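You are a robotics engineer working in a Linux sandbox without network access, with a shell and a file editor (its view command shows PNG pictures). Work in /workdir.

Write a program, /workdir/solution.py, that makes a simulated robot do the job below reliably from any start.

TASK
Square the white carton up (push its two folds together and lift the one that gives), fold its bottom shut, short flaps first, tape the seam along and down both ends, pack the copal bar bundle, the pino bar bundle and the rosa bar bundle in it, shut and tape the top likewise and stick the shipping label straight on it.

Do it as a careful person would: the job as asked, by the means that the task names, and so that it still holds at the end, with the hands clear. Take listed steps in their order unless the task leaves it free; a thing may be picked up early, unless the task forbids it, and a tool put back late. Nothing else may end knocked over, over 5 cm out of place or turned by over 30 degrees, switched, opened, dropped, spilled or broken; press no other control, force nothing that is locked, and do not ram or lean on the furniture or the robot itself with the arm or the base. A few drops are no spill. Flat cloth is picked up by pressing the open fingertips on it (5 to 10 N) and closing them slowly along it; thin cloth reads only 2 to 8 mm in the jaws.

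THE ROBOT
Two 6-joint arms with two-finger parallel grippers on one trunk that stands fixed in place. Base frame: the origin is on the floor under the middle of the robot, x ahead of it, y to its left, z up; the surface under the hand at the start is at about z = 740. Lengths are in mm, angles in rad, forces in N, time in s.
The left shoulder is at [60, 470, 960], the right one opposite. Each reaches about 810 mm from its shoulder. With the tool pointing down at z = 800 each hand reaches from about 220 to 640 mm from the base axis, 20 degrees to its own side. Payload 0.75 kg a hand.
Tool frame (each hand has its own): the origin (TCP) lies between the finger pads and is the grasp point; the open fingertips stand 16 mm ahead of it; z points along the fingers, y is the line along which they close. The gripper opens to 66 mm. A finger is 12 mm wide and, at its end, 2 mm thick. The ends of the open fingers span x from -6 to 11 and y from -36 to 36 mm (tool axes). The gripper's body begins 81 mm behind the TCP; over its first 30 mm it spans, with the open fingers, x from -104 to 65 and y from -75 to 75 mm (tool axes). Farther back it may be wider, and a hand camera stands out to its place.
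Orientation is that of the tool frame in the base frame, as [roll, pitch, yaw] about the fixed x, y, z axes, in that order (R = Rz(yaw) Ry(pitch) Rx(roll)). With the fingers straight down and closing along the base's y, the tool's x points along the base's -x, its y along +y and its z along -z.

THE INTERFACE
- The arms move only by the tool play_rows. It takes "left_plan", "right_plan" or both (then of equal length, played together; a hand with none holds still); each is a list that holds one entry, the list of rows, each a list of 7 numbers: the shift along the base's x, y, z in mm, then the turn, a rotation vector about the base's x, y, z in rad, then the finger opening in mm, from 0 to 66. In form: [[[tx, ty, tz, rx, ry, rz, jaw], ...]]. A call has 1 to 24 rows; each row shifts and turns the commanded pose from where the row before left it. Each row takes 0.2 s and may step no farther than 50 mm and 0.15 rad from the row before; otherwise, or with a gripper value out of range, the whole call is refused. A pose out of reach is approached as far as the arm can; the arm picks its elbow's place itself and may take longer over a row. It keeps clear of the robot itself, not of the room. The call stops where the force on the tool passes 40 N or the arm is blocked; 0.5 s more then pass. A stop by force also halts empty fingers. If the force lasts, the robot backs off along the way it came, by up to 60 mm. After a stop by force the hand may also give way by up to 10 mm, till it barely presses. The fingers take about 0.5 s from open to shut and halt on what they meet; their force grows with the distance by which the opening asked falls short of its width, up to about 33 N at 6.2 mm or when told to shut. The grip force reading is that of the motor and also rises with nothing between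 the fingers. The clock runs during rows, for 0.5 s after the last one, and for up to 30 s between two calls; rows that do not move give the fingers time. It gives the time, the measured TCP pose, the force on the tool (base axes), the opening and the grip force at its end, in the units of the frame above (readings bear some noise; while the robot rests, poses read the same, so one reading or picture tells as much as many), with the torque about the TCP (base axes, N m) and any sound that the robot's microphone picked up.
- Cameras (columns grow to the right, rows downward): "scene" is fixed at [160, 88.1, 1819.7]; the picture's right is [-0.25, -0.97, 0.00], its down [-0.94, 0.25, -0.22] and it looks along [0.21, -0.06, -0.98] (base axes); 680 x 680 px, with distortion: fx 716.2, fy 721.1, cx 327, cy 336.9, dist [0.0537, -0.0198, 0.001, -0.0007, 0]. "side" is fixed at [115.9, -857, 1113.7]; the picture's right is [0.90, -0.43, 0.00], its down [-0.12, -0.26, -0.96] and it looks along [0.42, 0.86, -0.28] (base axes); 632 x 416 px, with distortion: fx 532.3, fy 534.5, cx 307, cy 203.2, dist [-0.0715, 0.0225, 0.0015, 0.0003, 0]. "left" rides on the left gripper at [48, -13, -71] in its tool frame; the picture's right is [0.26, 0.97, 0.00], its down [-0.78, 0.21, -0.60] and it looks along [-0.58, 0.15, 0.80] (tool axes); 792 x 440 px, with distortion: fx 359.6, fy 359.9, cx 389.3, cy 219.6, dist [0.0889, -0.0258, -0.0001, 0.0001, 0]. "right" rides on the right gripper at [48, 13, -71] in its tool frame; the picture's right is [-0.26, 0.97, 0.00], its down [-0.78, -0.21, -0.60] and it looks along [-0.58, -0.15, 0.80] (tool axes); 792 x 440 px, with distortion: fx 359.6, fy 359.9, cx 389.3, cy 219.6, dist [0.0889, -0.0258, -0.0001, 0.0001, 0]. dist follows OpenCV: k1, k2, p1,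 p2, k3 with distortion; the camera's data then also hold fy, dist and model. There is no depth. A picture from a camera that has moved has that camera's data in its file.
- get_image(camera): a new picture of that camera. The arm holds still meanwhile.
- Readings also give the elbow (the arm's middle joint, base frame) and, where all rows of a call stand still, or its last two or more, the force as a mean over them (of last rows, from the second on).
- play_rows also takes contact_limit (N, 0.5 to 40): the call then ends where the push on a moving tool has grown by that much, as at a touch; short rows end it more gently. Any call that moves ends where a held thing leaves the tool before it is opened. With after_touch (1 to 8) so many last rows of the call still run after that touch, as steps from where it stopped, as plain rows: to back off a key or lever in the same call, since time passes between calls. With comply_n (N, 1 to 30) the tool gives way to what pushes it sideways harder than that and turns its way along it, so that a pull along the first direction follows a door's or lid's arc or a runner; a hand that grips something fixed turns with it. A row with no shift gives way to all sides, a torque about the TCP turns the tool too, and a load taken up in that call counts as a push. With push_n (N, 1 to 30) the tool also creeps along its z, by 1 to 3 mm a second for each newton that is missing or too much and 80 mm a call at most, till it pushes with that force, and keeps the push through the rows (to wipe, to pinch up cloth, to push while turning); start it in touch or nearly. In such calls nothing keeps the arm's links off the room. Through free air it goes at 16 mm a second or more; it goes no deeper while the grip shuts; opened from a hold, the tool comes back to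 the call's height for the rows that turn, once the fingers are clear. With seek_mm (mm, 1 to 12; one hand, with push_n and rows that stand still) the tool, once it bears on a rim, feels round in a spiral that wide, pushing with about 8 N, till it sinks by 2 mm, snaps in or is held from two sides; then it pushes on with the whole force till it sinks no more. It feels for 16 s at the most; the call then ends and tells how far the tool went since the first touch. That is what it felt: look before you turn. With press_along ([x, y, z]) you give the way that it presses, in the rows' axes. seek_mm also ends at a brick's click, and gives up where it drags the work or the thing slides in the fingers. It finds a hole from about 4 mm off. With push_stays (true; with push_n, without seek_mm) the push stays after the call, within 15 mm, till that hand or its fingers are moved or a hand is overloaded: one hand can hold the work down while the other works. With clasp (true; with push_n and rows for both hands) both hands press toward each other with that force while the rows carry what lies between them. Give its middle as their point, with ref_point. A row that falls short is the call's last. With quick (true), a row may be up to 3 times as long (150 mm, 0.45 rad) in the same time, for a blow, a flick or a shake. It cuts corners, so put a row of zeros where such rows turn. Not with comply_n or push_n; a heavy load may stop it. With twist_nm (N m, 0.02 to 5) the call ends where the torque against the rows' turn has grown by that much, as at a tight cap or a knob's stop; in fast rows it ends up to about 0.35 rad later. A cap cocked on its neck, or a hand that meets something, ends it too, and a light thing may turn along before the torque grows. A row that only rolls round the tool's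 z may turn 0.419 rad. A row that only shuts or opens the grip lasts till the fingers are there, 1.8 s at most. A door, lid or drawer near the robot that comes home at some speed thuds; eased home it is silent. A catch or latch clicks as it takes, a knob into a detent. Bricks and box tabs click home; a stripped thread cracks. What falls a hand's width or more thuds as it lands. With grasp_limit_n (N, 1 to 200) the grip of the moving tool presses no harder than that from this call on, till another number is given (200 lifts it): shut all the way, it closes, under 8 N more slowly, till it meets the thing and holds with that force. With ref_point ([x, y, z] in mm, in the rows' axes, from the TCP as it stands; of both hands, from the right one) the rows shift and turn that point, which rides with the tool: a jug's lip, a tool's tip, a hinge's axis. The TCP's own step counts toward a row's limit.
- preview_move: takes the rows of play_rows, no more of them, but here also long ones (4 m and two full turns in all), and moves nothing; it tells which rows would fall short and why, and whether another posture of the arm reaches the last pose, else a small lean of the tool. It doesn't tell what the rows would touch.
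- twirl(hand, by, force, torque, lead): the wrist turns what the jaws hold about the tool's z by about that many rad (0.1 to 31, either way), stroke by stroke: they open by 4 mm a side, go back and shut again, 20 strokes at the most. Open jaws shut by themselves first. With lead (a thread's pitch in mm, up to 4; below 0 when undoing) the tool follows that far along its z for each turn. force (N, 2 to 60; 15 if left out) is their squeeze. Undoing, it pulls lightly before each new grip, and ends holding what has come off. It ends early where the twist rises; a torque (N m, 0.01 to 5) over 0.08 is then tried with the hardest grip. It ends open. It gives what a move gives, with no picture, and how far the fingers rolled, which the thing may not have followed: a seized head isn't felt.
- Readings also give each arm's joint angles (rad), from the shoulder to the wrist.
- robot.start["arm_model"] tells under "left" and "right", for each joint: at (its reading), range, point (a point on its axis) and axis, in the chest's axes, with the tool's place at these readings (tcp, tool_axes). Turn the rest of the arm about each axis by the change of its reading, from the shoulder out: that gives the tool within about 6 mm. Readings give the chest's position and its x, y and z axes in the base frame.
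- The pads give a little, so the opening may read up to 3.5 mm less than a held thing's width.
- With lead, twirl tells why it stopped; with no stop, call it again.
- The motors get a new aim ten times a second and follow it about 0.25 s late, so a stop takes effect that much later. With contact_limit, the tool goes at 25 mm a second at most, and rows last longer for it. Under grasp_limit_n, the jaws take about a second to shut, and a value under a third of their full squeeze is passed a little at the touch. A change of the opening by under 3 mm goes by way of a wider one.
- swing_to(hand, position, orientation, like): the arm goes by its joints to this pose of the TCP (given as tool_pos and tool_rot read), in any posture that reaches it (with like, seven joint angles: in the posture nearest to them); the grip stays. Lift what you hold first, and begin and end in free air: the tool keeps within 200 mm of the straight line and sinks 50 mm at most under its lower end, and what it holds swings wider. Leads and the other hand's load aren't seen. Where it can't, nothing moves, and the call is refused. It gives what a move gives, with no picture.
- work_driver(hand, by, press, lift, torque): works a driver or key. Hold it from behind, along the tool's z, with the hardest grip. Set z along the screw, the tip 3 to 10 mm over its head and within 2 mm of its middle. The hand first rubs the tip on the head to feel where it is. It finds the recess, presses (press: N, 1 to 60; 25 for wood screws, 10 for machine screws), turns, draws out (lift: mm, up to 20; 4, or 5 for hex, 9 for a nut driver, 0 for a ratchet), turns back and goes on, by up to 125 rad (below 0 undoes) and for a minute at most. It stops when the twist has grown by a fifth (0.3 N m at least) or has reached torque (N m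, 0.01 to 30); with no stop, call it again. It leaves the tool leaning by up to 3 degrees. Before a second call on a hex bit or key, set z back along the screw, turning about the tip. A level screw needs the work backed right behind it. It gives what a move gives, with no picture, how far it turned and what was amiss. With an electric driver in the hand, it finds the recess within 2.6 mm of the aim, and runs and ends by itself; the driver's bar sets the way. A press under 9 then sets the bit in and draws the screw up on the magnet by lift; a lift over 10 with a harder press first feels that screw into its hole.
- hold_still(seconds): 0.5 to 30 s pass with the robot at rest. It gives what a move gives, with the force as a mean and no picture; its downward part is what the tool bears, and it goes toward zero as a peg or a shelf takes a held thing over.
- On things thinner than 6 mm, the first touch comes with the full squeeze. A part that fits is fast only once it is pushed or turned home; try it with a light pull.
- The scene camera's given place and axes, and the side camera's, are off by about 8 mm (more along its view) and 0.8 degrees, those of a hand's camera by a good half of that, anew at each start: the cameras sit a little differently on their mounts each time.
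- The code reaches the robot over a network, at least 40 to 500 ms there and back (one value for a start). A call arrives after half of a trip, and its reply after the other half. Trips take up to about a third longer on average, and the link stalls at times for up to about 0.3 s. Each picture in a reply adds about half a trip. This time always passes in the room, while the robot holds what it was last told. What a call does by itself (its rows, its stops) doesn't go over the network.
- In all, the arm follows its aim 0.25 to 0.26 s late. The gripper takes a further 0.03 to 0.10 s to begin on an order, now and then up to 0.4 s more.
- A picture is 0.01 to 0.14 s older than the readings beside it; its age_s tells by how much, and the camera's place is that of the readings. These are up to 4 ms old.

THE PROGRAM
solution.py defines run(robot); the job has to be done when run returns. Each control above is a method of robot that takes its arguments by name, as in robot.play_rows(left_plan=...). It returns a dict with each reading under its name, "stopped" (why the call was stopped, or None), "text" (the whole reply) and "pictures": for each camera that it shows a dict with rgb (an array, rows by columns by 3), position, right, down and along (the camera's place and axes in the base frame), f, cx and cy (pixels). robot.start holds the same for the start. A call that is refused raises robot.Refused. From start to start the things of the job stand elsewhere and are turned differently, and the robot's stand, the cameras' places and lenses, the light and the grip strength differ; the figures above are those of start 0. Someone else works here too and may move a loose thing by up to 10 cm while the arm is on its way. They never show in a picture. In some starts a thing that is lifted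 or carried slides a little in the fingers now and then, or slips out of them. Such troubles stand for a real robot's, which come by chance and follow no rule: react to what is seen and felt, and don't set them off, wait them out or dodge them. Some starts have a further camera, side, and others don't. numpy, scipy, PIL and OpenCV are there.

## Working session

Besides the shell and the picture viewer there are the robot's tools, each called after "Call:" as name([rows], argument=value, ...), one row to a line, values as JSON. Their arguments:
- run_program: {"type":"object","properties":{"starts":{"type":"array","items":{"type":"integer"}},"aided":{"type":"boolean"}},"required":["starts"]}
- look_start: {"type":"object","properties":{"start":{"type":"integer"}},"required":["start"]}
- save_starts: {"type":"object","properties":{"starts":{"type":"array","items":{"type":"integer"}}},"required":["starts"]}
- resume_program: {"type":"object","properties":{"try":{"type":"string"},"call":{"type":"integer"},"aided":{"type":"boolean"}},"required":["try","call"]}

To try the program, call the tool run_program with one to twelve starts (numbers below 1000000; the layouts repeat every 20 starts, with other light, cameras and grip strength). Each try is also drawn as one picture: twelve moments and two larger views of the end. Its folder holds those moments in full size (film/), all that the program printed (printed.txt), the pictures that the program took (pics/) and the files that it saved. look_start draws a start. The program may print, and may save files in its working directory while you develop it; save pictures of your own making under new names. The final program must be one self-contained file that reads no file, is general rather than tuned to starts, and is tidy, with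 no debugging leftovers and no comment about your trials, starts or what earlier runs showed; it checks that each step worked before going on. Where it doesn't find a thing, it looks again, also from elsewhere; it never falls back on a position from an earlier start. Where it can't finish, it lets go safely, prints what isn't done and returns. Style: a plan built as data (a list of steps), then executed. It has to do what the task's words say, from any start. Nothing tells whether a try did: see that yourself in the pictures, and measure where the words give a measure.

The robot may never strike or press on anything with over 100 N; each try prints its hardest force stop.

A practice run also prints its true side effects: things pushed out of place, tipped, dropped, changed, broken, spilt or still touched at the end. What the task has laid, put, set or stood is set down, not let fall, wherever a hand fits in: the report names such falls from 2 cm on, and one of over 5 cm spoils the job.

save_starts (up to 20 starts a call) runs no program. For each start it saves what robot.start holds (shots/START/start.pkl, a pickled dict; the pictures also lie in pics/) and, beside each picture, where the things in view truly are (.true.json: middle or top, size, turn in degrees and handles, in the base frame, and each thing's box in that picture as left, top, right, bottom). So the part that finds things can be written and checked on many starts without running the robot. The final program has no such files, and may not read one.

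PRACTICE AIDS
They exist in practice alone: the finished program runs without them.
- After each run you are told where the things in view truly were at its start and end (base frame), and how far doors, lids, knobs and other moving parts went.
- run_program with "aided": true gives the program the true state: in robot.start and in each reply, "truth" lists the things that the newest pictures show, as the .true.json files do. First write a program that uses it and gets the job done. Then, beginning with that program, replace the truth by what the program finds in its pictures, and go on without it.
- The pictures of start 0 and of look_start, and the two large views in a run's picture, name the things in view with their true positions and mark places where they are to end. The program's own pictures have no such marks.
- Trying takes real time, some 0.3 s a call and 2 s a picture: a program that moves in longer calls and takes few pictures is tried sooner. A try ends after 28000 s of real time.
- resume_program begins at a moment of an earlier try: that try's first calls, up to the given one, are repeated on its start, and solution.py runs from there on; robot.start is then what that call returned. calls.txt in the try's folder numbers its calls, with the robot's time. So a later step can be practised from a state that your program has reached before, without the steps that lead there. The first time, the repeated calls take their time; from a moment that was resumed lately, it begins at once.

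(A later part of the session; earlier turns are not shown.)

Call:
run_program(starts=[72,75,56,80,81,82,83,84,85,86], aided=true)

```text
start 72: the program ran to its end; ended at 986 s after 529 calls; force stops 0; side effects: none; picture: runs/076_start72/film.png
truly, at the start (base frame, mm): white carton middle [446.0, -233.0, 742.0], turned -80.0 degrees; copal bar bundle middle [343.0, -68.0, 753.0], turned -93.0 degrees; white carton inside top [405.0, -241.0, 808.0], turned -80.0 degrees; pino bar bundle middle [360.0, 3.0, 753.0], turned -99.0 degrees; rosa bar bundle middle [330.0, 161.0, 753.0], turned 55.0 degrees; shipping label middle [516.0, -31.0, 815.0], turned -79.0 degrees; white carton front bottom flap middle [366.0, -248.0, 742.0], turned to 0.0 degrees (shut 90.0, open 0.0); white carton left bottom flap middle [363.0, -207.0, 748.0], turned to 0.0 degrees (shut 90.0, open 0.0); white carton back bottom flap middle [389.0, -375.0, 750.0], turned to 0.0 degrees (shut 90.0, open 0.0); white carton left wall middle [439.0, -194.0, 748.0], turned to 2.0 degrees (shut 90.0, open 0.0); white carton back wall middle [469.0, -361.0, 750.0], turned to 178.0 degrees (shut 90.0, open 0.0); white carton right bottom flap middle [400.0, -414.0, 744.0], turned to -0.0 degrees (shut 90.0, open 0.0); white carton front top flap middle [526.0, -219.0, 742.0], turned to 0.0 degrees (shut 90.0, open 0.0); white carton left top flap middle [515.0, -180.0, 748.0], turned to 0.0 degrees (shut 90.0, open 0.0); white carton back top flap middle [549.0, -347.0, 750.0], turned to 0.0 degrees (shut 90.0, open 0.0); label feeder middle [553.0, -24.0, 777.0], turned -79.0 degrees
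truly, at the end (base frame, mm): white carton middle [299.0, -197.0, 790.0], turned 130.0 degrees; pino bar bundle middle [381.0, -117.0, 760.0], turned -140.0 degrees; shipping label middle [329.0, -168.0, 840.0], turned -137.0 degrees; clear sliding lid middle [365.0, 568.0, 749.0], turned -90.0 degrees; red tape gun middle [461.0, -644.0, 769.0], turned 5.0 degrees; canela bar bundle middle [535.0, 563.0, 757.0], turned 0.0 degrees; white carton left top flap middle [396.0, -209.0, 834.0], turned to 90.0 degrees (shut 90.0, open 0.0); white carton left wall middle [418.0, -234.0, 790.0], turned to 88.4 degrees (shut 90.0, open 0.0); white carton front top flap middle [324.0, -176.0, 838.0], turned to 90.3 degrees (shut 90.0, open 0.0); white carton back top flap middle [373.0, -130.0, 838.0], turned to 90.2 degrees (shut 90.0, open 0.0)
truly, parts that move: white carton front bottom flap turns from 90 (shut) to 0 (open) degrees: 0 at the start, 0 to 90.4 on the way, 90 at the end; white carton left bottom flap turns from 90 (shut) to 0 (open) degrees: 0 at the start, -1 to 146.6 on the way, 89.7 at the end; white carton back bottom flap turns from 90 (shut) to 0 (open) degrees: 0 at the start, -0.9 to 90.4 on the way, 90 at the end; white carton left wall turns from 90 (shut) to 0 (open) degrees: 2 at the start, 2 to 135 on the way, 88.4 at the end; white carton back wall turns from 90 (shut) to 0 (open) degrees: 178 at the start, 45 to 178 on the way, 91.6 at the end; white carton right bottom flap turns from 90 (shut) to 0 (open) degrees: -0 at the start, -1.3 to 152.3 on the way, 89.8 at the end; white carton front top flap turns from 90 (shut) to 0 (open) degrees: 0 at the start, -77.7 to 90.4 on the way, 90.3 at the end; white carton left top flap turns from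 90 (shut) to 0 (open) degrees: 0 at the start, 0 to 147.1 on the way, 90 at the end

start 75: the program ran to its end; ended at 1017 s after 569 calls; force stops 0; side effects: none; picture: runs/076_start75/film.png
truly, at the start (base frame, mm): white carton middle [321.0, -147.0, 742.0], turned -102.0 degrees; copal bar bundle middle [371.0, 21.0, 753.0], turned -90.0 degrees; white carton inside top [280.0, -139.0, 808.0], turned -102.0 degrees; pino bar bundle middle [362.0, 102.0, 753.0], turned -85.0 degrees; rosa bar bundle middle [344.0, 240.0, 753.0], turned 149.0 degrees; shipping label middle [531.0, 178.0, 815.0], turned -116.0 degrees; label feeder middle [565.0, 161.0, 777.0], turned -116.0 degrees; white carton left bottom flap middle [254.0, -92.0, 748.0], turned to 0.0 degrees (shut 90.0, open 0.0); white carton left wall middle [330.0, -108.0, 748.0], turned to 2.0 degrees (shut 90.0, open 0.0); white carton front bottom flap middle [242.0, -130.0, 742.0], turned to 0.0 degrees (shut 90.0, open 0.0); white carton left top flap middle [405.0, -124.0, 748.0], turned to 0.0 degrees (shut 90.0, open 0.0); white carton front top flap middle [401.0, -164.0, 742.0], turned to 0.0 degrees (shut 90.0, open 0.0); white carton back bottom flap middle [215.0, -258.0, 750.0], turned to 0.0 degrees (shut 90.0, open 0.0); white carton back wall middle [295.0, -274.0, 750.0], turned to 178.0 degrees (shut 90.0, open 0.0); white carton back top flap middle [374.0, -291.0, 750.0], turned to 0.0 degrees (shut 90.0, open 0.0); white carton right bottom flap middle [211.0, -298.0, 744.0], turned to -0.0 degrees (shut 90.0, open 0.0)
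truly, at the end (base frame, mm): white carton middle [306.0, -191.0, 790.0], turned 131.0 degrees; shipping label middle [335.0, -166.0, 840.0], turned -139.0 degrees; clear sliding lid middle [365.0, 668.0, 749.0], turned -90.0 degrees; red tape gun middle [506.0, -543.0, 769.0], turned 19.0 degrees; white carton left top flap middle [403.0, -201.0, 834.0], turned to 90.0 degrees (shut 90.0, open 0.0); white carton front top flap middle [331.0, -169.0, 838.0], turned to 90.3 degrees (shut 90.0, open 0.0); white carton left wall middle [426.0, -226.0, 790.0], turned to 88.8 degrees (shut 90.0, open 0.0); canela bar bundle middle [535.0, 663.0, 757.0], turned 0.0 degrees; white carton back top flap middle [379.0, -123.0, 838.0], turned to 90.3 degrees (shut 90.0, open 0.0)
truly, parts that move: white carton left bottom flap turns from 90 (shut) to 0 (open) degrees: 0 at the start, -1 to 147.2 on the way, 89.6 at the end; white carton left wall turns from 90 (shut) to 0 (open) degrees: 2 at the start, 2 to 135 on the way, 88.8 at the end; white carton front bottom flap turns from 90 (shut) to 0 (open) degrees: 0 at the start, -1.3 to 90.4 on the way, 90 at the end; white carton left top flap turns from 90 (shut) to 0 (open) degrees: 0 at the start, 0 to 147.2 on the way, 90 at the end; white carton front top flap turns from 90 (shut) to 0 (open) degrees: 0 at the start, -79.4 to 90.4 on the way, 90.3 at the end; white carton back bottom flap turns from 90 (shut) to 0 (open) degrees: 0 at the start, -0.4 to 90.5 on the way, 90 at the end; white carton back wall turns from 90 (shut) to 0 (open) degrees: 178 at the start, 45 to 178 on the way, 91.2 at the end; white carton back top flap turns from 90 (shut) to 0 (open) degrees: 0 at the start, -79.1 to 90.4 on the way, 90.3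 at the end

start 56: the program ran to its end; ended at 1319 s after 591 calls; force stops 0; side effects: none; picture: runs/076_start56/film.png
truly, at the start (base frame, mm): white carton middle [384.0, -191.0, 742.0], turned -100.0 degrees; copal bar bundle middle [384.0, -14.0, 753.0], turned -85.0 degrees; white carton inside top [343.0, -183.0, 808.0], turned -100.0 degrees; pino bar bundle middle [347.0, 69.0, 753.0], turned -98.0 degrees; rosa bar bundle middle [360.0, 159.0, 753.0], turned -73.0 degrees; shipping label middle [544.0, 97.0, 815.0], turned -106.0 degrees; white carton back wall middle [360.0, -318.0, 750.0], turned to 178.0 degrees (shut 90.0, open 0.0); white carton left wall middle [391.0, -151.0, 748.0], turned to 2.0 degrees (shut 90.0, open 0.0); white carton front bottom flap middle [304.0, -176.0, 742.0], turned to 0.0 degrees (shut 90.0, open 0.0); white carton back bottom flap middle [280.0, -304.0, 750.0], turned to 0.0 degrees (shut 90.0, open 0.0); white carton left bottom flap middle [315.0, -137.0, 748.0], turned to 0.0 degrees (shut 90.0, open 0.0); white carton front top flap middle [464.0, -205.0, 742.0], turned to 0.0 degrees (shut 90.0, open 0.0); white carton back top flap middle [440.0, -333.0, 750.0], turned to 0.0 degrees (shut 90.0, open 0.0); white carton left top flap middle [467.0, -165.0, 748.0], turned to 0.0 degrees (shut 90.0, open 0.0); white carton right wall middle [353.0, -358.0, 744.0], turned to 2.0 degrees (shut 90.0, open 0.0); white carton right bottom flap middle [277.0, -344.0, 744.0], turned to -0.0 degrees (shut 90.0, open 0.0)
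truly, at the end (base frame, mm): white carton middle [295.0, -196.0, 790.0], turned 132.0 degrees; pino bar bundle middle [374.0, -112.0, 760.0], turned -138.0 degrees; shipping label middle [322.0, -170.0, 840.0], turned -138.0 degrees; red tape gun middle [412.0, -543.0, 769.0], turned 12.0 degrees; clear sliding lid middle [365.0, 618.0, 749.0], turned -90.0 degrees; white carton left top flap middle [392.0, -205.0, 834.0], turned to 89.9 degrees (shut 90.0, open 0.0); canela bar bundle middle [535.0, 613.0, 757.0], turned 0.0 degrees; white carton front top flap middle [320.0, -174.0, 838.0], turned to 90.3 degrees (shut 90.0, open 0.0); white carton left wall middle [415.0, -229.0, 790.0], turned to 88.1 degrees (shut 90.0, open 0.0); white carton back top flap middle [367.0, -126.0, 838.0], turned to 90.0 degrees (shut 90.0, open 0.0)
truly, parts that move: white carton back wall turns from 90 (shut) to 0 (open) degrees: 178 at the start, 45 to 178 on the way, 91.9 at the end; white carton left wall turns from 90 (shut) to 0 (open) degrees: 2 at the start, 2 to 135 on the way, 88.1 at the end; white carton front bottom flap turns from 90 (shut) to 0 (open) degrees: 0 at the start, -1.2 to 90.4 on the way, 90 at the end; white carton back bottom flap turns from 90 (shut) to 0 (open) degrees: 0 at the start, -0.1 to 90.4 on the way, 90 at the end; white carton left bottom flap turns from 90 (shut) to 0 (open) degrees: 0 at the start, -2.4 to 147.3 on the way, 89.6 at the end; white carton front top flap turns from 90 (shut) to 0 (open) degrees: 0 at the start, -60.7 to 90.4 on the way, 90.3 at the end; white carton back top flap turns from 90 (shut) to 0 (open) degrees: 0 at the start, -66.2 to 90.4 on the way, 90 at the end; white carton left top flap turns from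 90 (shut) to 0 (open) degrees: 0 at the start, 0 to 147.2 on the way, 89.9 at the end

start 80: the program ran to its end; ended at 1479 s after 757 calls; force stops 1, the hardest at 42 N; side effects: none; picture: runs/076_start80/film.png
truly, at the start (base frame, mm): white carton middle [482.0, -105.0, 742.0], turned -108.0 degrees; copal bar bundle middle [363.0, 85.0, 753.0], turned -87.0 degrees; white carton inside top [442.0, -91.0, 808.0], turned -108.0 degrees; pino bar bundle middle [363.0, 147.0, 753.0], turned -90.0 degrees; rosa bar bundle middle [348.0, 311.0, 753.0], turned 173.0 degrees; shipping label middle [501.0, 130.0, 815.0], turned -88.0 degrees; white carton back bottom flap middle [364.0, -203.0, 750.0], turned to 0.0 degrees (shut 90.0, open 0.0); white carton front bottom flap middle [405.0, -79.0, 742.0], turned to 0.0 degrees (shut 90.0, open 0.0); white carton left bottom flap middle [421.0, -42.0, 748.0], turned to 0.0 degrees (shut 90.0, open 0.0); white carton back wall middle [441.0, -228.0, 750.0], turned to 178.0 degrees (shut 90.0, open 0.0); white carton left wall middle [495.0, -67.0, 748.0], turned to 2.0 degrees (shut 90.0, open 0.0); label feeder middle [539.0, 131.0, 777.0], turned -88.0 degrees; white carton back top flap middle [519.0, -254.0, 750.0], turned to 0.0 degrees (shut 90.0, open 0.0); white carton front top flap middle [559.0, -130.0, 742.0], turned to 0.0 degrees (shut 90.0, open 0.0); white carton left top flap middle [568.0, -91.0, 748.0], turned to 0.0 degrees (shut 90.0, open 0.0); red tape gun middle [425.0, -430.0, 769.0], turned 15.0 degrees
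truly, at the end (base frame, mm): white carton middle [340.0, -216.0, 790.0], turned 136.0 degrees; pino bar bundle middle [414.0, -137.0, 760.0], turned 42.0 degrees; shipping label middle [501.0, 130.0, 815.0], turned -88.0 degrees; white carton right top flap middle [333.0, -113.0, 834.0], turned to 90.8 degrees (shut 90.0, open 0.0); white carton front top flap middle [363.0, -192.0, 838.0], turned to 90.3 degrees (shut 90.0, open 0.0); white carton right wall middle [308.0, -91.0, 790.0], turned to 87.1 degrees (shut 90.0, open 0.0); white carton back top flap middle [406.0, -140.0, 838.0], turned to 90.3 degrees (shut 90.0, open 0.0); white carton left top flap middle [436.0, -219.0, 834.0], turned to 90.0 degrees (shut 90.0, open 0.0); white carton back wall middle [429.0, -116.0, 790.0], turned to 92.9 degrees (shut 90.0, open 0.0); white carton left wall middle [461.0, -241.0, 790.0], turned to 87.1 degrees (shut 90.0, open 0.0); red tape gun middle [419.0, -430.0, 769.0], turned 16.0 degrees; label feeder middle [539.0, 131.0, 777.0], turned -88.0 degrees
truly, parts that move: white carton back bottom flap turns from 90 (shut) to 0 (open) degrees: 0 at the start, -0.5 to 90.4 on the way, 90 at the end; white carton front bottom flap turns from 90 (shut) to 0 (open) degrees: 0 at the start, 0 to 90.4 on the way, 90 at the end; white carton left bottom flap turns from 90 (shut) to 0 (open) degrees: 0 at the start, -0.8 to 146.9 on the way, 89.6 at the end; white carton back wall turns from 90 (shut) to 0 (open) degrees: 178 at the start, 45 to 178 on the way, 92.9 at the end; white carton left wall turns from 90 (shut) to 0 (open) degrees: 2 at the start, 2 to 135 on the way, 87.1 at the end; white carton back top flap turns from 90 (shut) to 0 (open) degrees: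 0 at the start, -82 to 90.4 on the way, 90.3 at the end; white carton front top flap turns from 90 (shut) to 0 (open) degrees: 0 at the start, -66.2 to 90.4 on the way, 90.3 at the end; white carton left top flap turns from 90 (shut) to 0 (open) degrees: 0 at the start, 0 to 146.8 on the way, 90 at the end

start 81: the program ran to its end; ended at 837 s after 454 calls; force stops 0; side effects: none; picture: runs/076_start81/film.png
truly, at the start (base frame, mm): white carton middle [391.0, -101.0, 742.0], turned -114.0 degrees; copal bar bundle middle [405.0, 73.0, 753.0], turned -89.0 degrees; white carton inside top [352.0, -84.0, 808.0], turned -114.0 degrees; pino bar bundle middle [351.0, 158.0, 753.0], turned -96.0 degrees; rosa bar bundle middle [362.0, 300.0, 753.0], turned 138.0 degrees; shipping label middle [544.0, 186.0, 815.0], turned -104.0 degrees; white carton left bottom flap middle [336.0, -33.0, 748.0], turned to 0.0 degrees (shut 90.0, open 0.0); white carton left wall middle [407.0, -64.0, 748.0], turned to 2.0 degrees (shut 90.0, open 0.0); white carton front bottom flap middle [316.0, -68.0, 742.0], turned to 0.0 degrees (shut 90.0, open 0.0); white carton left top flap middle [478.0, -95.0, 748.0], turned to 0.0 degrees (shut 90.0, open 0.0); white carton back bottom flap middle [264.0, -186.0, 750.0], turned to 0.0 degrees (shut 90.0, open 0.0); white carton back wall middle [338.0, -219.0, 750.0], turned to 178.0 degrees (shut 90.0, open 0.0); white carton front top flap middle [465.0, -134.0, 742.0], turned to 0.0 degrees (shut 90.0, open 0.0); white carton right bottom flap middle [251.0, -225.0, 744.0], turned to -0.0 degrees (shut 90.0, open 0.0); white carton back top flap middle [412.0, -252.0, 750.0], turned to 0.0 degrees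 (shut 90.0, open 0.0); leaflet middle [663.0, -128.0, 873.0], turned -93.0 degrees
truly, at the end (base frame, mm): white carton middle [276.0, -225.0, 790.0], turned 128.0 degrees; shipping label middle [307.0, -203.0, 840.0], turned -142.0 degrees; red tape gun middle [431.0, -467.0, 769.0], turned -14.0 degrees; white carton left top flap middle [373.0, -241.0, 834.0], turned to 90.0 degrees (shut 90.0, open 0.0); white carton left wall middle [394.0, -267.0, 790.0], turned to 88.6 degrees (shut 90.0, open 0.0); white carton front top flap middle [303.0, -204.0, 838.0], turned to 90.3 degrees (shut 90.0, open 0.0); white carton back top flap middle [354.0, -161.0, 838.0], turned to 90.2 degrees (shut 90.0, open 0.0); white carton right top flap middle [284.0, -124.0, 833.0], turned to 91.6 degrees (shut 90.0, open 0.0)
truly, parts that move: white carton left bottom flap turns from 90 (shut) to 0 (open) degrees: 0 at the start, -0.3 to 146.3 on the way, 89.7 at the end; white carton left wall turns from 90 (shut) to 0 (open) degrees: 2 at the start, 2 to 135 on the way, 88.6 at the end; white carton front bottom flap turns from 90 (shut) to 0 (open) degrees: 0 at the start, 0 to 90.4 on the way, 90 at the end; white carton left top flap turns from 90 (shut) to 0 (open) degrees: 0 at the start, 0 to 147.1 on the way, 90 at the end; white carton back bottom flap turns from 90 (shut) to 0 (open) degrees: 0 at the start, -0.3 to 90.4 on the way, 90 at the end; white carton back wall turns from 90 (shut) to 0 (open) degrees: 178 at the start, 45 to 178 on the way, 91.4 at the end; white carton front top flap turns from 90 (shut) to 0 (open) degrees: 0 at the start, -78.5 to 90.4 on the way, 90.3 at the end; white carton right bottom flap turns from 90 (shut) to 0 (open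) degrees: -0 at the start, -1.5 to 152.9 on the way, 89.7 at the end

start 82: the program ran to its end; ended at 826 s after 375 calls; force stops 0; side effects: none; picture: runs/076_start82/film.png
truly, at the start (base frame, mm): white carton middle [399.0, -104.0, 742.0], turned -87.0 degrees; copal bar bundle middle [290.0, 90.0, 753.0], turned -89.0 degrees; white carton inside top [357.0, -106.0, 808.0], turned -87.0 degrees; pino bar bundle middle [289.0, 142.0, 753.0], turned -90.0 degrees; rosa bar bundle middle [345.0, 267.0, 753.0], turned 101.0 degrees; shipping label middle [472.0, 112.0, 815.0], turned -87.0 degrees; white carton left bottom flap middle [319.0, -68.0, 748.0], turned to 0.0 degrees (shut 90.0, open 0.0); white carton left wall middle [397.0, -64.0, 748.0], turned to 2.0 degrees (shut 90.0, open 0.0); white carton front bottom flap middle [317.0, -108.0, 742.0], turned to 0.0 degrees (shut 90.0, open 0.0); white carton left top flap middle [474.0, -61.0, 748.0], turned to 0.0 degrees (shut 90.0, open 0.0); white carton front top flap middle [480.0, -101.0, 742.0], turned to 0.0 degrees (shut 90.0, open 0.0); white carton back bottom flap middle [323.0, -238.0, 750.0], turned to 0.0 degrees (shut 90.0, open 0.0); white carton back wall middle [405.0, -234.0, 750.0], turned to 178.0 degrees (shut 90.0, open 0.0); white carton back top flap middle [486.0, -230.0, 750.0], turned to 0.0 degrees (shut 90.0, open 0.0); white carton right bottom flap middle [329.0, -278.0, 744.0], turned to -0.0 degrees (shut 90.0, open 0.0); white carton right wall middle [406.0, -274.0, 744.0], turned to 2.0 degrees (shut 90.0, open 0.0)
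truly, at the end (base frame, mm): white carton middle [306.0, -91.0, 790.0], turned 112.0 degrees; copal bar bundle middle [341.0, -72.0, 760.0], turned 21.0 degrees; white carton inside top [368.0, -66.0, 748.0], turned 112.0 degrees; pino bar bundle middle [329.0, 150.0, 753.0], turned -90.0 degrees; rosa bar bundle middle [345.0, 267.0, 753.0], turned 101.0 degrees; shipping label middle [472.0, 112.0, 815.0], turned -87.0 degrees; white carton right top flap middle [327.0, 36.0, 867.0], turned to -0.0 degrees (shut 90.0, open 0.0); white carton front top flap middle [283.0, -100.0, 860.0], turned to -47.5 degrees (shut 90.0, open 0.0); white carton left top flap middle [405.0, -158.0, 867.0], turned to 7.3 degrees (shut 90.0, open 0.0); white carton right wall middle [327.0, 36.0, 790.0], turned to 87.0 degrees (shut 90.0, open 0.0); white carton back top flap middle [451.0, -26.0, 860.0], turned to -48.0 degrees (shut 90.0, open 0.0); white carton left wall middle [407.0, -162.0, 790.0], turned to 87.0 degrees (shut 90.0, open 0.0); white carton right bottom flap middle [341.0, 6.0, 746.0], turned to 89.8 degrees (shut 90.0, open 0.0); white carton back wall middle [428.0, -35.0, 790.0], turned to 93.0 degrees (shut 90.0, open 0.0); white carton left bottom flap middle [393.0, -132.0, 746.0], turned to 89.8 degrees (shut 90.0, open 0.0); white carton front bottom flap middle [337.0, -79.0, 742.0], turned to 90.2 degrees (shut 90.0, open 0.0)
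truly, parts that move: white carton left bottom flap turns from 90 (shut) to 0 (open) degrees: 0 at the start, -0.6 to 146.6 on the way, 89.8 at the end; white carton left wall turns from 90 (shut) to 0 (open) degrees: 2 at the start, 2 to 135 on the way, 87 at the end; white carton front bottom flap turns from 90 (shut) to 0 (open) degrees: 0 at the start, -1.4 to 90.4 on the way, 90.2 at the end; white carton left top flap turns from 90 (shut) to 0 (open) degrees: 0 at the start, 0 to 18.7 on the way, 7.3 at the end; white carton front top flap turns from 90 (shut) to 0 (open) degrees: 0 at the start, -78.3 to 2.6 on the way, -47.5 at the end; white carton back bottom flap turns from 90 (shut) to 0 (open) degrees: 0 at the start, -1.7 to 90.4 on the way, 90 at the end; white carton back wall turns from 90 (shut) to 0 (open) degrees: 178 at the start, 45 to 178 on the way, 93 at the end; white carton back top flap turns from 90 (shut) to 0 (open) degrees: 0 at the start, -78.4 to 1.9 on the way, -48 at the end

start 83: the program ran to its end; ended at 1150 s after 575 calls; force stops 0; side effects: none; picture: runs/076_start83/film.png
truly, at the start (base frame, mm): white carton middle [261.0, -123.0, 742.0], turned -86.0 degrees; copal bar bundle middle [278.0, 36.0, 753.0], turned -90.0 degrees; white carton inside top [219.0, -126.0, 808.0], turned -86.0 degrees; pino bar bundle middle [299.0, 100.0, 753.0], turned -88.0 degrees; rosa bar bundle middle [351.0, 265.0, 753.0], turned -164.0 degrees; shipping label middle [474.0, 120.0, 815.0], turned -52.0 degrees; white carton left top flap middle [336.0, -77.0, 748.0], turned to 0.0 degrees (shut 90.0, open 0.0); white carton front top flap middle [342.0, -117.0, 742.0], turned to 0.0 degrees (shut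 90.0, open 0.0); white carton left wall middle [258.0, -83.0, 748.0], turned to 2.0 degrees (shut 90.0, open 0.0); label feeder middle [504.0, 143.0, 777.0], turned -52.0 degrees; white carton back top flap middle [351.0, -247.0, 750.0], turned to 0.0 degrees (shut 90.0, open 0.0); white carton back wall middle [270.0, -252.0, 750.0], turned to 178.0 degrees (shut 90.0, open 0.0); white carton left bottom flap middle [181.0, -88.0, 748.0], turned to 0.0 degrees (shut 90.0, open 0.0); white carton front bottom flap middle [180.0, -128.0, 742.0], turned to 0.0 degrees (shut 90.0, open 0.0); white carton back bottom flap middle [189.0, -258.0, 750.0], turned to 0.0 degrees (shut 90.0, open 0.0); leaflet middle [666.0, -202.0, 873.0], turned -92.0 degrees
truly, at the end (base frame, mm): white carton middle [288.0, -239.0, 790.0], turned 132.0 degrees; pino bar bundle middle [369.0, -158.0, 760.0], turned -139.0 degrees; shipping label middle [312.0, -209.0, 840.0], turned -139.0 degrees; red tape gun middle [412.0, -544.0, 769.0], turned 11.0 degrees; white carton left top flap middle [385.0, -249.0, 834.0], turned to 89.9 degrees (shut 90.0, open 0.0); clear sliding lid middle [315.0, 668.0, 749.0], turned -90.0 degrees; white carton front top flap middle [313.0, -217.0, 838.0], turned to 90.3 degrees (shut 90.0, open 0.0); white carton left wall middle [408.0, -273.0, 790.0], turned to 87.9 degrees (shut 90.0, open 0.0); canela bar bundle middle [485.0, 663.0, 757.0], turned 0.0 degrees; white carton back top flap middle [360.0, -169.0, 838.0], turned to 89.9 degrees (shut 90.0, open 0.0); white carton right top flap middle [289.0, -137.0, 833.0], turned to 91.2 degrees (shut 90.0, open 0.0)
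truly, parts that move: white carton left top flap turns from 90 (shut) to 0 (open) degrees: 0 at the start, 0 to 147.2 on the way, 89.9 at the end; white carton front top flap turns from 90 (shut) to 0 (open) degrees: 0 at the start, -71.8 to 90.4 on the way, 90.3 at the end; white carton left wall turns from 90 (shut) to 0 (open) degrees: 2 at the start, 2 to 135 on the way, 87.9 at the end; white carton back top flap turns from 90 (shut) to 0 (open) degrees: 0 at the start, -77.5 to 90 on the way, 89.9 at the end; white carton back wall turns from 90 (shut) to 0 (open) degrees: 178 at the start, 45 to 178 on the way, 92.1 at the end; white carton left bottom flap turns from 90 (shut) to 0 (open) degrees: 0 at the start, -0.6 to 146.4 on the way, 89.6 at the end; white carton front bottom flap turns from 90 (shut) to 0 (open) degrees: 0 at the start, -1.5 to 90.3 on the way, 90 at the end; white carton back bottom flap turns from 90 (shut) to 0 (open) degrees: 0 at the start, -0.1 to 90.4 on the way, 90 at the end

start 84: the program ran to its end; ended at 875 s after 485 calls; force stops 0; side effects: none; picture: runs/076_start84/film.png
truly, at the start (base frame, mm): white carton middle [377.0, -93.0, 742.0], turned -88.0 degrees; copal bar bundle middle [352.0, 61.0, 753.0], turned -81.0 degrees; white carton inside top [335.0, -95.0, 808.0], turned -88.0 degrees; pino bar bundle middle [299.0, 152.0, 753.0], turned -110.0 degrees; rosa bar bundle middle [296.0, 290.0, 753.0], turned 119.0 degrees; shipping label middle [471.0, 183.0, 815.0], turned -72.0 degrees; white carton left wall middle [376.0, -53.0, 748.0], turned to 2.0 degrees (shut 90.0, open 0.0); white carton left bottom flap middle [298.0, -56.0, 748.0], turned to 0.0 degrees (shut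 90.0, open 0.0); white carton front bottom flap middle [296.0, -96.0, 742.0], turned to 0.0 degrees (shut 90.0, open 0.0); white carton left top flap middle [453.0, -49.0, 748.0], turned to 0.0 degrees (shut 90.0, open 0.0); white carton front top flap middle [459.0, -89.0, 742.0], turned to 0.0 degrees (shut 90.0, open 0.0); white carton back wall middle [383.0, -223.0, 750.0], turned to 178.0 degrees (shut 90.0, open 0.0); white carton back bottom flap middle [302.0, -226.0, 750.0], turned to 0.0 degrees (shut 90.0, open 0.0); white carton back top flap middle [464.0, -219.0, 750.0], turned to 0.0 degrees (shut 90.0, open 0.0); white carton right bottom flap middle [307.0, -266.0, 744.0], turned to -0.0 degrees (shut 90.0, open 0.0); leaflet middle [628.0, -122.0, 873.0], turned -86.0 degrees
truly, at the end (base frame, mm): white carton middle [269.0, -221.0, 790.0], turned 128.0 degrees; pino bar bundle middle [356.0, -147.0, 760.0], turned -142.0 degrees; shipping label middle [300.0, -197.0, 840.0], turned -142.0 degrees; red tape gun middle [463.0, -477.0, 769.0], turned -12.0 degrees; white carton left top flap middle [367.0, -239.0, 834.0], turned to 90.0 degrees (shut 90.0, open 0.0); white carton left wall middle [387.0, -265.0, 790.0], turned to 90.2 degrees (shut 90.0, open 0.0); white carton front top flap middle [295.0, -201.0, 838.0], turned to 90.3 degrees (shut 90.0, open 0.0); clear sliding lid middle [315.0, 718.0, 749.0], turned -90.0 degrees; canela bar bundle middle [485.0, 713.0, 757.0], turned 0.0 degrees; white carton back top flap middle [349.0, -160.0, 838.0], turned to 90.2 degrees (shut 90.0, open 0.0); white carton right top flap middle [277.0, -122.0, 833.0], turned to 91.9 degrees (shut 90.0, open 0.0)
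truly, parts that move: white carton left wall turns from 90 (shut) to 0 (open) degrees: 2 at the start, 2 to 135 on the way, 90.2 at the end; white carton left bottom flap turns from 90 (shut) to 0 (open) degrees: 0 at the start, -0.5 to 147 on the way, 89.6 at the end; white carton front bottom flap turns from 90 (shut) to 0 (open) degrees: 0 at the start, -0.2 to 90.4 on the way, 90 at the end; white carton left top flap turns from 90 (shut) to 0 (open) degrees: 0 at the start, 0 to 146.8 on the way, 90 at the end; white carton front top flap turns from 90 (shut) to 0 (open) degrees: 0 at the start, -78.5 to 90.4 on the way, 90.3 at the end; white carton back wall turns from 90 (shut) to 0 (open) degrees: 178 at the start, 45 to 178 on the way, 89.8 at the end; white carton back bottom flap turns from 90 (shut) to 0 (open) degrees: 0 at the start, -0.2 to 90.4 on the way, 90 at the end; white carton back top flap turns from 90 (shut) to 0 (open) degrees: 0 at the start, -77.3 to 90.4 on the way, 90.2 at the end

start 85: the program ran to its end; ended at 939 s after 504 calls; force stops 0; side effects: none; picture: runs/076_start85/film.png
truly, at the start (base frame, mm): white carton middle [458.0, -217.0, 742.0], turned -88.0 degrees; copal bar bundle middle [446.0, -15.0, 753.0], turned -82.0 degrees; white carton inside top [416.0, -218.0, 808.0], turned -88.0 degrees; pino bar bundle middle [480.0, 94.0, 753.0], turned -90.0 degrees; rosa bar bundle middle [429.0, 204.0, 753.0], turned -79.0 degrees; shipping label middle [627.0, 58.0, 815.0], turned -96.0 degrees; white carton left bottom flap middle [379.0, -179.0, 748.0], turned to 0.0 degrees (shut 90.0, open 0.0); white carton front bottom flap middle [376.0, -219.0, 742.0], turned to 0.0 degrees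 (shut 90.0, open 0.0); white carton left wall middle [456.0, -177.0, 748.0], turned to 2.0 degrees (shut 90.0, open 0.0); white carton back bottom flap middle [380.0, -349.0, 750.0], turned to 0.0 degrees (shut 90.0, open 0.0); white carton left top flap middle [534.0, -175.0, 748.0], turned to 0.0 degrees (shut 90.0, open 0.0); white carton back wall middle [461.0, -347.0, 750.0], turned to 178.0 degrees (shut 90.0, open 0.0); white carton front top flap middle [539.0, -215.0, 742.0], turned to 0.0 degrees (shut 90.0, open 0.0); white carton right bottom flap middle [385.0, -389.0, 744.0], turned to -0.0 degrees (shut 90.0, open 0.0); white carton back top flap middle [543.0, -344.0, 750.0], turned to 0.0 degrees (shut 90.0, open 0.0); white carton right wall middle [463.0, -387.0, 744.0], turned to 2.0 degrees (shut 90.0, open 0.0)
truly, at the end (base frame, mm): white carton middle [311.0, -188.0, 790.0], turned 130.0 degrees; pino bar bundle middle [398.0, -114.0, 760.0], turned -140.0 degrees; shipping label middle [339.0, -159.0, 840.0], turned -140.0 degrees; red tape gun middle [462.0, -537.0, 769.0], turned 5.0 degrees; clear sliding lid middle [415.0, 618.0, 749.0], turned -90.0 degrees; white carton left top flap middle [406.0, -201.0, 834.0], turned to 90.0 degrees (shut 90.0, open 0.0); white carton front top flap middle [336.0, -167.0, 838.0], turned to 90.4 degrees (shut 90.0, open 0.0); white carton left wall middle [429.0, -225.0, 790.0], turned to 87.1 degrees (shut 90.0, open 0.0); canela bar bundle middle [585.0, 613.0, 757.0], turned 0.0 degrees; white carton back top flap middle [384.0, -119.0, 838.0], turned to 90.2 degrees (shut 90.0, open 0.0)
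truly, parts that move: white carton left bottom flap turns from 90 (shut) to 0 (open) degrees: 0 at the start, 0 to 147.2 on the way, 89.7 at the end; white carton front bottom flap turns from 90 (shut) to 0 (open) degrees: 0 at the start, -0.4 to 90.4 on the way, 90 at the end; white carton left wall turns from 90 (shut) to 0 (open) degrees: 2 at the start, 2 to 135 on the way, 87.1 at the end; white carton back bottom flap turns from 90 (shut) to 0 (open) degrees: 0 at the start, 0 to 90.4 on the way, 90 at the end; white carton left top flap turns from 90 (shut) to 0 (open) degrees: 0 at the start, 0 to 147.5 on the way, 90 at the end; white carton back wall turns from 90 (shut) to 0 (open) degrees: 178 at the start, 45 to 178 on the way, 92.9 at the end; white carton front top flap turns from 90 (shut) to 0 (open) degrees: 0 at the start, -63.4 to 90.4 on the way, 90.4 at the end; white carton right bottom flap turns from 90 (shut) to 0 (open) degrees: -0 at the start, -1.4 to 152.9 on the way, 89.7 at the end

start 86: the program ran to its end; ended at 1371 s after 648 calls; force stops 0; side effects: none; picture: runs/076_start86/film.png
truly, at the start (base frame, mm): white carton middle [298.0, -111.0, 742.0], turned -95.0 degrees; copal bar bundle middle [306.0, 66.0, 753.0], turned -93.0 degrees; white carton inside top [256.0, -107.0, 808.0], turned -95.0 degrees; pino bar bundle middle [328.0, 143.0, 753.0], turned -83.0 degrees; rosa bar bundle middle [290.0, 225.0, 753.0], turned -90.0 degrees; shipping label middle [487.0, 179.0, 815.0], turned -78.0 degrees; white carton left wall middle [301.0, -71.0, 748.0], turned to 2.0 degrees (shut 90.0, open 0.0); white carton left top flap middle [378.0, -77.0, 748.0], turned to 0.0 degrees (shut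 90.0, open 0.0); white carton front top flap middle [379.0, -118.0, 742.0], turned to 0.0 degrees (shut 90.0, open 0.0); white carton back wall middle [287.0, -240.0, 750.0], turned to 178.0 degrees (shut 90.0, open 0.0); white carton back top flap middle [368.0, -247.0, 750.0], turned to 0.0 degrees (shut 90.0, open 0.0); white carton left bottom flap middle [224.0, -65.0, 748.0], turned to 0.0 degrees (shut 90.0, open 0.0); white carton front bottom flap middle [217.0, -104.0, 742.0], turned to 0.0 degrees (shut 90.0, open 0.0); white carton back bottom flap middle [206.0, -234.0, 750.0], turned to 0.0 degrees (shut 90.0, open 0.0); label feeder middle [524.0, 187.0, 777.0], turned -78.0 degrees; leaflet middle [674.0, -169.0, 873.0], turned -92.0 degrees
truly, at the end (base frame, mm): white carton middle [282.0, -232.0, 790.0], turned 132.0 degrees; pino bar bundle middle [364.0, -152.0, 760.0], turned -138.0 degrees; shipping label middle [305.0, -205.0, 840.0], turned -138.0 degrees; red tape gun middle [387.0, -449.0, 769.0], turned 17.0 degrees; white carton left top flap middle [381.0, -241.0, 834.0], turned to 90.0 degrees (shut 90.0, open 0.0); white carton front top flap middle [307.0, -209.0, 838.0], turned to 90.3 degrees (shut 90.0, open 0.0); white carton left wall middle [404.0, -265.0, 790.0], turned to 89.7 degrees (shut 90.0, open 0.0); clear sliding lid middle [315.0, 718.0, 749.0], turned -90.0 degrees; white carton back top flap middle [356.0, -164.0, 838.0], turned to 90.2 degrees (shut 90.0, open 0.0); white carton right top flap middle [282.0, -132.0, 833.0], turned to 91.3 degrees (shut 90.0, open 0.0)
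truly, parts that move: white carton left wall turns from 90 (shut) to 0 (open) degrees: 2 at the start, 2 to 135 on the way, 89.7 at the end; white carton left top flap turns from 90 (shut) to 0 (open) degrees: 0 at the start, 0 to 146.9 on the way, 90 at the end; white carton front top flap turns from 90 (shut) to 0 (open) degrees: 0 at the start, -80.6 to 90.4 on the way, 90.3 at the end; white carton back wall turns from 90 (shut) to 0 (open) degrees: 178 at the start, 45 to 178 on the way, 90.3 at the end; white carton back top flap turns from 90 (shut) to 0 (open) degrees: 0 at the start, -73 to 90.4 on the way, 90.2 at the end; white carton left bottom flap turns from 90 (shut) to 0 (open) degrees: 0 at the start, -0.3 to 146.6 on the way, 89.6 at the end; white carton front bottom flap turns from 90 (shut) to 0 (open) degrees: 0 at the start, 0 to 90.4 on the way, 90 at the end; white carton back bottom flap turns from 90 (shut) to 0 (open) degrees: 0 at the start, -0.2 to 90.4 on the way, 90 at the end
```

```bash
cd /workdir/dev; ./f 076 170
```

```text
* 076_start56
=31 check_tape #491 1040s
see carton #499 [348 -153 -48] k89 z51 o88 f[92 90 90 90] s[7,7,7] moved[8 -7 2] err[1 0 1 0 -1 1 -2 0 0]
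!!  check the tape on the top: the tape has gaps.
=33 stick_label #566 1253s
see carton #588 [346 -151 -48] k89 z51 o88 f[92 90 91 90] s[7,7,7] moved[-1 2 0] err[1 1 1 0 0 2 -2 1 0]
!! The carton is packed,taped and labelled.
END [346 -152 -48] k90 z50 o88 f[90 92 90 90] low [90 90 90 90] copal[-16 -49 8]/-1/0 pino[-7 48 8]/-0/0 rosa[0 1 8]/-0/0 label[1 -29 100]/-0/0
* 076_start72
=33 stick_label #502 913s
see carton #526 [354 -152 -49] k90 z50 o89 f[90 90 90 90] s[7,7,7] moved[1 1 -1] err[0 1 0 0 0 0 -1 0 0]
!! The carton is packed,taped and labelled.
END [353 -153 -49] k90 z50 o88 f[90 92 90 90] low [90 90 90 90] copal[-4 -49 8]/1/0 pino[-6 48 8]/-0/0 rosa[-2 1 8]/1/0 label[-1 -25 100]/3/0
* 076_start75
=3 make_room #35 51s
#50 play_rows | l [352 99 797] F[0 0 0] w0 | r [321 -508 1050] F[-1 0 -1] w66
!!  lay the pino bundle aside: a move was cut short (stopped in row 4 (left hand): the held thing left the tool; the commanded pose is now the measured one).
=21 pack #371 651s [345 -98 -62] k90 z50 o89 f[-48 0 -48 9]
#383 play_rows | l [462 248 923] F[1 0 0] w0 | r [316 -501 1046] F[-1 0 -1] w66
!!  pack the pino bundle: a move was cut short (stopped in row 9 (left hand): the held thing left the tool; the commanded pose is now the measured one).
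=30 return_gun #517 907s [356 -147 -48] k90 z50 o89 f[90 92 90 90]
#521 play_rows | l [384 5 938] F[-1 1 1] w0 | r [454 -544 753] F[1 0 1] w0
!!  lay the tape gun back after the top: a move was cut short (stopped in row 23 (right hand): the held thing left the tool; the commanded pose is now the measured one).
=33 stick_label #544 956s
see carton #566 [356 -147 -49] k89 z49 o89 f[92 90 90 89] s[8] moved[-1 1 0] err[0 0 -1 0 0 1 -2 -1 -1]
!! The carton is packed,taped and labelled.
END [355 -147 -48] k90 z50 o89 f[90 92 90 90] low [90 90 90 90] copal[-3 -48 8]/0/0 pino[-5 48 8]/0/0 rosa[-3 -1 8]/1/0 label[2 -28 100]/-1/0
* 076_start80
=23 pack #351 628s [339 -59 -65] k90 z50 o87 f[-48 0 -47 6]
#358 play_rows | l [361 330 769] F[2 -1 6] w6 | r [322 -504 1045] F[0 -1 0] w66
!!  pack the rosa bundle: a move was cut short (stopped in row 9 (left hand): the force on the tool passed its limit at 42 N (the readings are from after the stop); the c
=23 pack #369 654s
grip rosa #393 meant[0 0 14]/10.0/0.0/t0 seen[28 0 16]/12.3/0.0/t-0 true[-2 -1 15]/10.0/0.0/t-0 s[5] w33.0
!!  pack the rosa bundle: the left hand cannot reach there.
=31 check_tape #507 920s
see carton #515 [362 -143 -48] k89 z51 o86 f[90 90 91 90] s[7,7,7] moved[4 -3 1] err[-1 2 1 0 -1 0 -1 0 0]
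!!  check the tape on the top: the tape has gaps.
=31 check_tape #605 1146s
see carton #613 [376 -154 -46] k89 z51 o86 f[90 90 91 90] s[7,7,7] moved[4 -4 1] err[-1 2 1 0 -1 0 -1 0 0]
!!  check the tape on the top: the tape has gaps.
=31 check_tape #672 1297s
see carton #680 [383 -160 -45] k89 z51 o86 f[91 90 91 90] s[7,7,7] moved[7 -8 0] err[-1 2 1 0 -1 0 -1 0 0]
!!  check the tape on the top: the tape has gaps.
=31 check_tape #740 1448s
see carton #748 [390 -164 -44] k89 z51 o86 f[90 90 91 90] s[7,7,7] moved[6 -6 1] err[-1 2 1 0 -1 0 -1 1 0]
!!  check the tape on the top: the tape has gaps.
see carton #757 [390 -164 -44] k90 z51 o87 f[91 90 91 90] s[7,7,7] moved[0 0 0] err[-1 3 1 0 0 1 -1 1 0]
!! Not done: check the tape on the top
END [391 -166 -44] k90 z50 o87 f[90 91 90 90] low [90 90 90 90] copal[-47 -53 8]/-4/0 pino[1 41 8]/-3/0 rosa[-45 -6 8]/-4/0 label[-125 293 75]/47/0
* 076_start81
=4 make_room #35 51s
see copal #43 [409 69 0] s[8] moved[0 0 0] err[-1 0 -1 0]
!!  lay the copal bundle aside: the copal bundle is not in the hand.
=33 stick_label #429 778s
see carton #451 [331 -186 -53] k90 z52 o89 f[90 90 92 90] s[7,7,7] moved[-1 2 0] err[-1 1 2 0 0 0 -2 1 0]
!! The carton is packed,taped and labelled.
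END [332 -187 -52] k90 z50 o89 f[90 92 90 90] low [90 90 90 90] copal[-1 -48 8]/0/0 pino[-2 47 8]/0/0 rosa[0 -2 8]/0/0 label[3 -29 100]/0/0
* 076_start82
=4 make_room #35 64s
see copal #44 [287 89 1] s[7,0] moved[2 5 1] err[2 6 -2 0] BAD
=17 turn_over #228 530s [349 -110 -58] k-90 z114 o87 f[90 92 90 90]
see carton #249 [348 -107 -89] k88 z54 o86 f[-2 0 1 12] s[8] moved[-2 1 0] err[-1 6 0 -1 -1 -2 0 2 -4] BAD
=21 pack #296 676s [362 -70 -68] k90 z50 o87 f[-48 0 -48 7]
grip pino #307 meant[20 0 14]/20.0/-0.0/t0 seen[-1 0 15]/22.0/-0.0/t0 true[22 5 12]/20.0/-0.0/t0 s[8] w33.3
!!  pack the pino bundle: the pino bundle has moved.
=21 pack #316 712s
grip pino #328 meant[20 0 14]/20.0/-0.0/t0 seen[-2 0 15]/22.4/0.0/t-0 true[22 5 11]/20.0/0.0/t-0 s[7] w33.3
!!  pack the pino bundle: the pino bundle has moved.
=21 pack #337 750s
grip pino #349 meant[20 0 14]/20.0/-0.0/t-0 seen[-2 0 15]/22.5/-0.0/t-0 true[22 5 11]/20.0/-0.0/t-0 s[7] w33.3
!!  pack the pino bundle: the pino bundle has moved.
=21 pack #358 789s
see pino #364 [288 134 0] s[8] moved[1 -2 0] err[1 2 -1 0]
!!  pack the pino bundle: the pino bundle is not in the hand.
see carton #375 [363 -68 -69] k90 z50 o87 f[-44 -1 -46 7] s[8] moved[0 0 0] err[1 2 0 0 0 3 -1 2 0]
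!! Not done: pack the pino bundle
END [362 -70 -68] k90 z50 o87 f[-48 0 -48 7] low [90 90 90 90] copal[-1 -28 8]/-1/0 pino[-212 44 0]/68/0 rosa[-314 102 0]/79/0 label[-123 162 75]/71/0
* 076_start83
=17 turn_over #260 468s [346 -109 -59] k-90 z114 o88 f[90 92 90 90]
see carton #281 [346 -114 -88] k88 z54 o87 f[0 -2 -3 10] s[8] moved[-2 -6 1] err[-1 1 -4 1 -1 1 -2 -2 -12] BAD
=31 check_tape #475 920s
see carton #483 [337 -196 -49] k89 z51 o88 f[91 90 90 90] s[7,7,7] moved[10 -8 2] err[0 0 1 0 0 1 -1 0 0]
!!  check the tape on the top: the tape has gaps.
=33 stick_label #550 1091s
see carton #572 [336 -194 -49] k89 z51 o88 f[91 90 91 90] s[7,7,7] moved[-1 1 0] err[0 1 1 0 0 1 -1 1 0]
!! The carton is packed,taped and labelled.
END [336 -195 -49] k90 z50 o88 f[90 91 90 90] low [90 90 90 90] copal[-20 -49 8]/-3/0 pino[-5 47 8]/-1/0 rosa[-6 0 8]/-1/0 label[-4 -29 100]/-1/0
* 076_start84
=4 make_room #62 101s
see copal #70 [361 59 9] s[8] moved[1 0 0] err[-1 1 -1 -1]
!!  lay the copal bundle aside: the copal bundle is not in the hand.
=33 stick_label #460 818s
see carton #482 [332 -183 -52] k89 z52 o90 f[91 90 90 90] s[7,7,7] moved[0 1 0] err[-1 0 2 0 0 1 -2 0 0]
!! The carton is packed,taped and labelled.
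END [333 -183 -52] k90 z50 o90 f[90 92 90 90] low [90 90 90 90] copal[-5 -48 8]/0/0 pino[-6 47 8]/0/0 rosa[-3 -3 8]/1/0 label[0 -28 100]/0/0
* 076_start85
=3 make_room #35 53s
see pino #43 [481 92 0] s[8] moved[1 0 0] err[1 1 -1 0]
!!  lay the pino bundle aside: the pino bundle is not in the hand.
=33 stick_label #479 880s
see carton #501 [361 -146 -50] k89 z51 o87 f[92 90 90 90] s[8] moved[0 1 0] err[0 1 1 0 0 2 -1 0 0]
!! The carton is packed,taped and labelled.
END [361 -146 -50] k90 z50 o87 f[90 91 90 90] low [90 90 90 90] copal[2 -48 8]/0/0 pino[2 47 8]/0/0 rosa[-9 5 8]/-1/0 label[-1 -27 100]/0/0
* 076_start86
=6 square_up #77 132s [393 -62 -78]
see carton #110 [378 5 -79] k0 z71 o36 f[0 0 0 0] s[2,3,3,2,2] moved[-15 67 0] err[-1 0 3 0 -2 0 0 0 0]
!!  square the carton: the carton is not square.
=15 check_tape #253 501s
see carton #261 [339 -143 -43] k-90 z113 o89 f[89 90 88 90] s[7,8,7] moved[0 3 0] err[0 -1 -1 0 -1 -2 -2 -2 0]
!!  check the tape on the bottom: the tape has gaps.
=15 check_tape #320 660s
see carton #328 [340 -142 -42] k-89 z113 o89 f[89 90 89 90] s[7,7,7] moved[1 3 0] err[0 -1 -1 0 -1 -2 -2 -2 0]
!!  check the tape on the bottom: the tape has gaps.
=33 stick_label #623 1309s
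see carton #645 [331 -185 -47] k89 z49 o89 f[90 90 91 90] s[6,6,6] moved[0 0 0] err[1 -3 -1 0 0 0 -1 0 0]
!! The carton is packed,taped and labelled.
END [330 -183 -47] k90 z50 o90 f[90 91 90 90] low [90 90 90 90] copal[2 -49 8]/-0/0 pino[-4 47 8]/-0/0 rosa[-3 -4 8]/1/0 label[-4 -32 100]/-0/0
```

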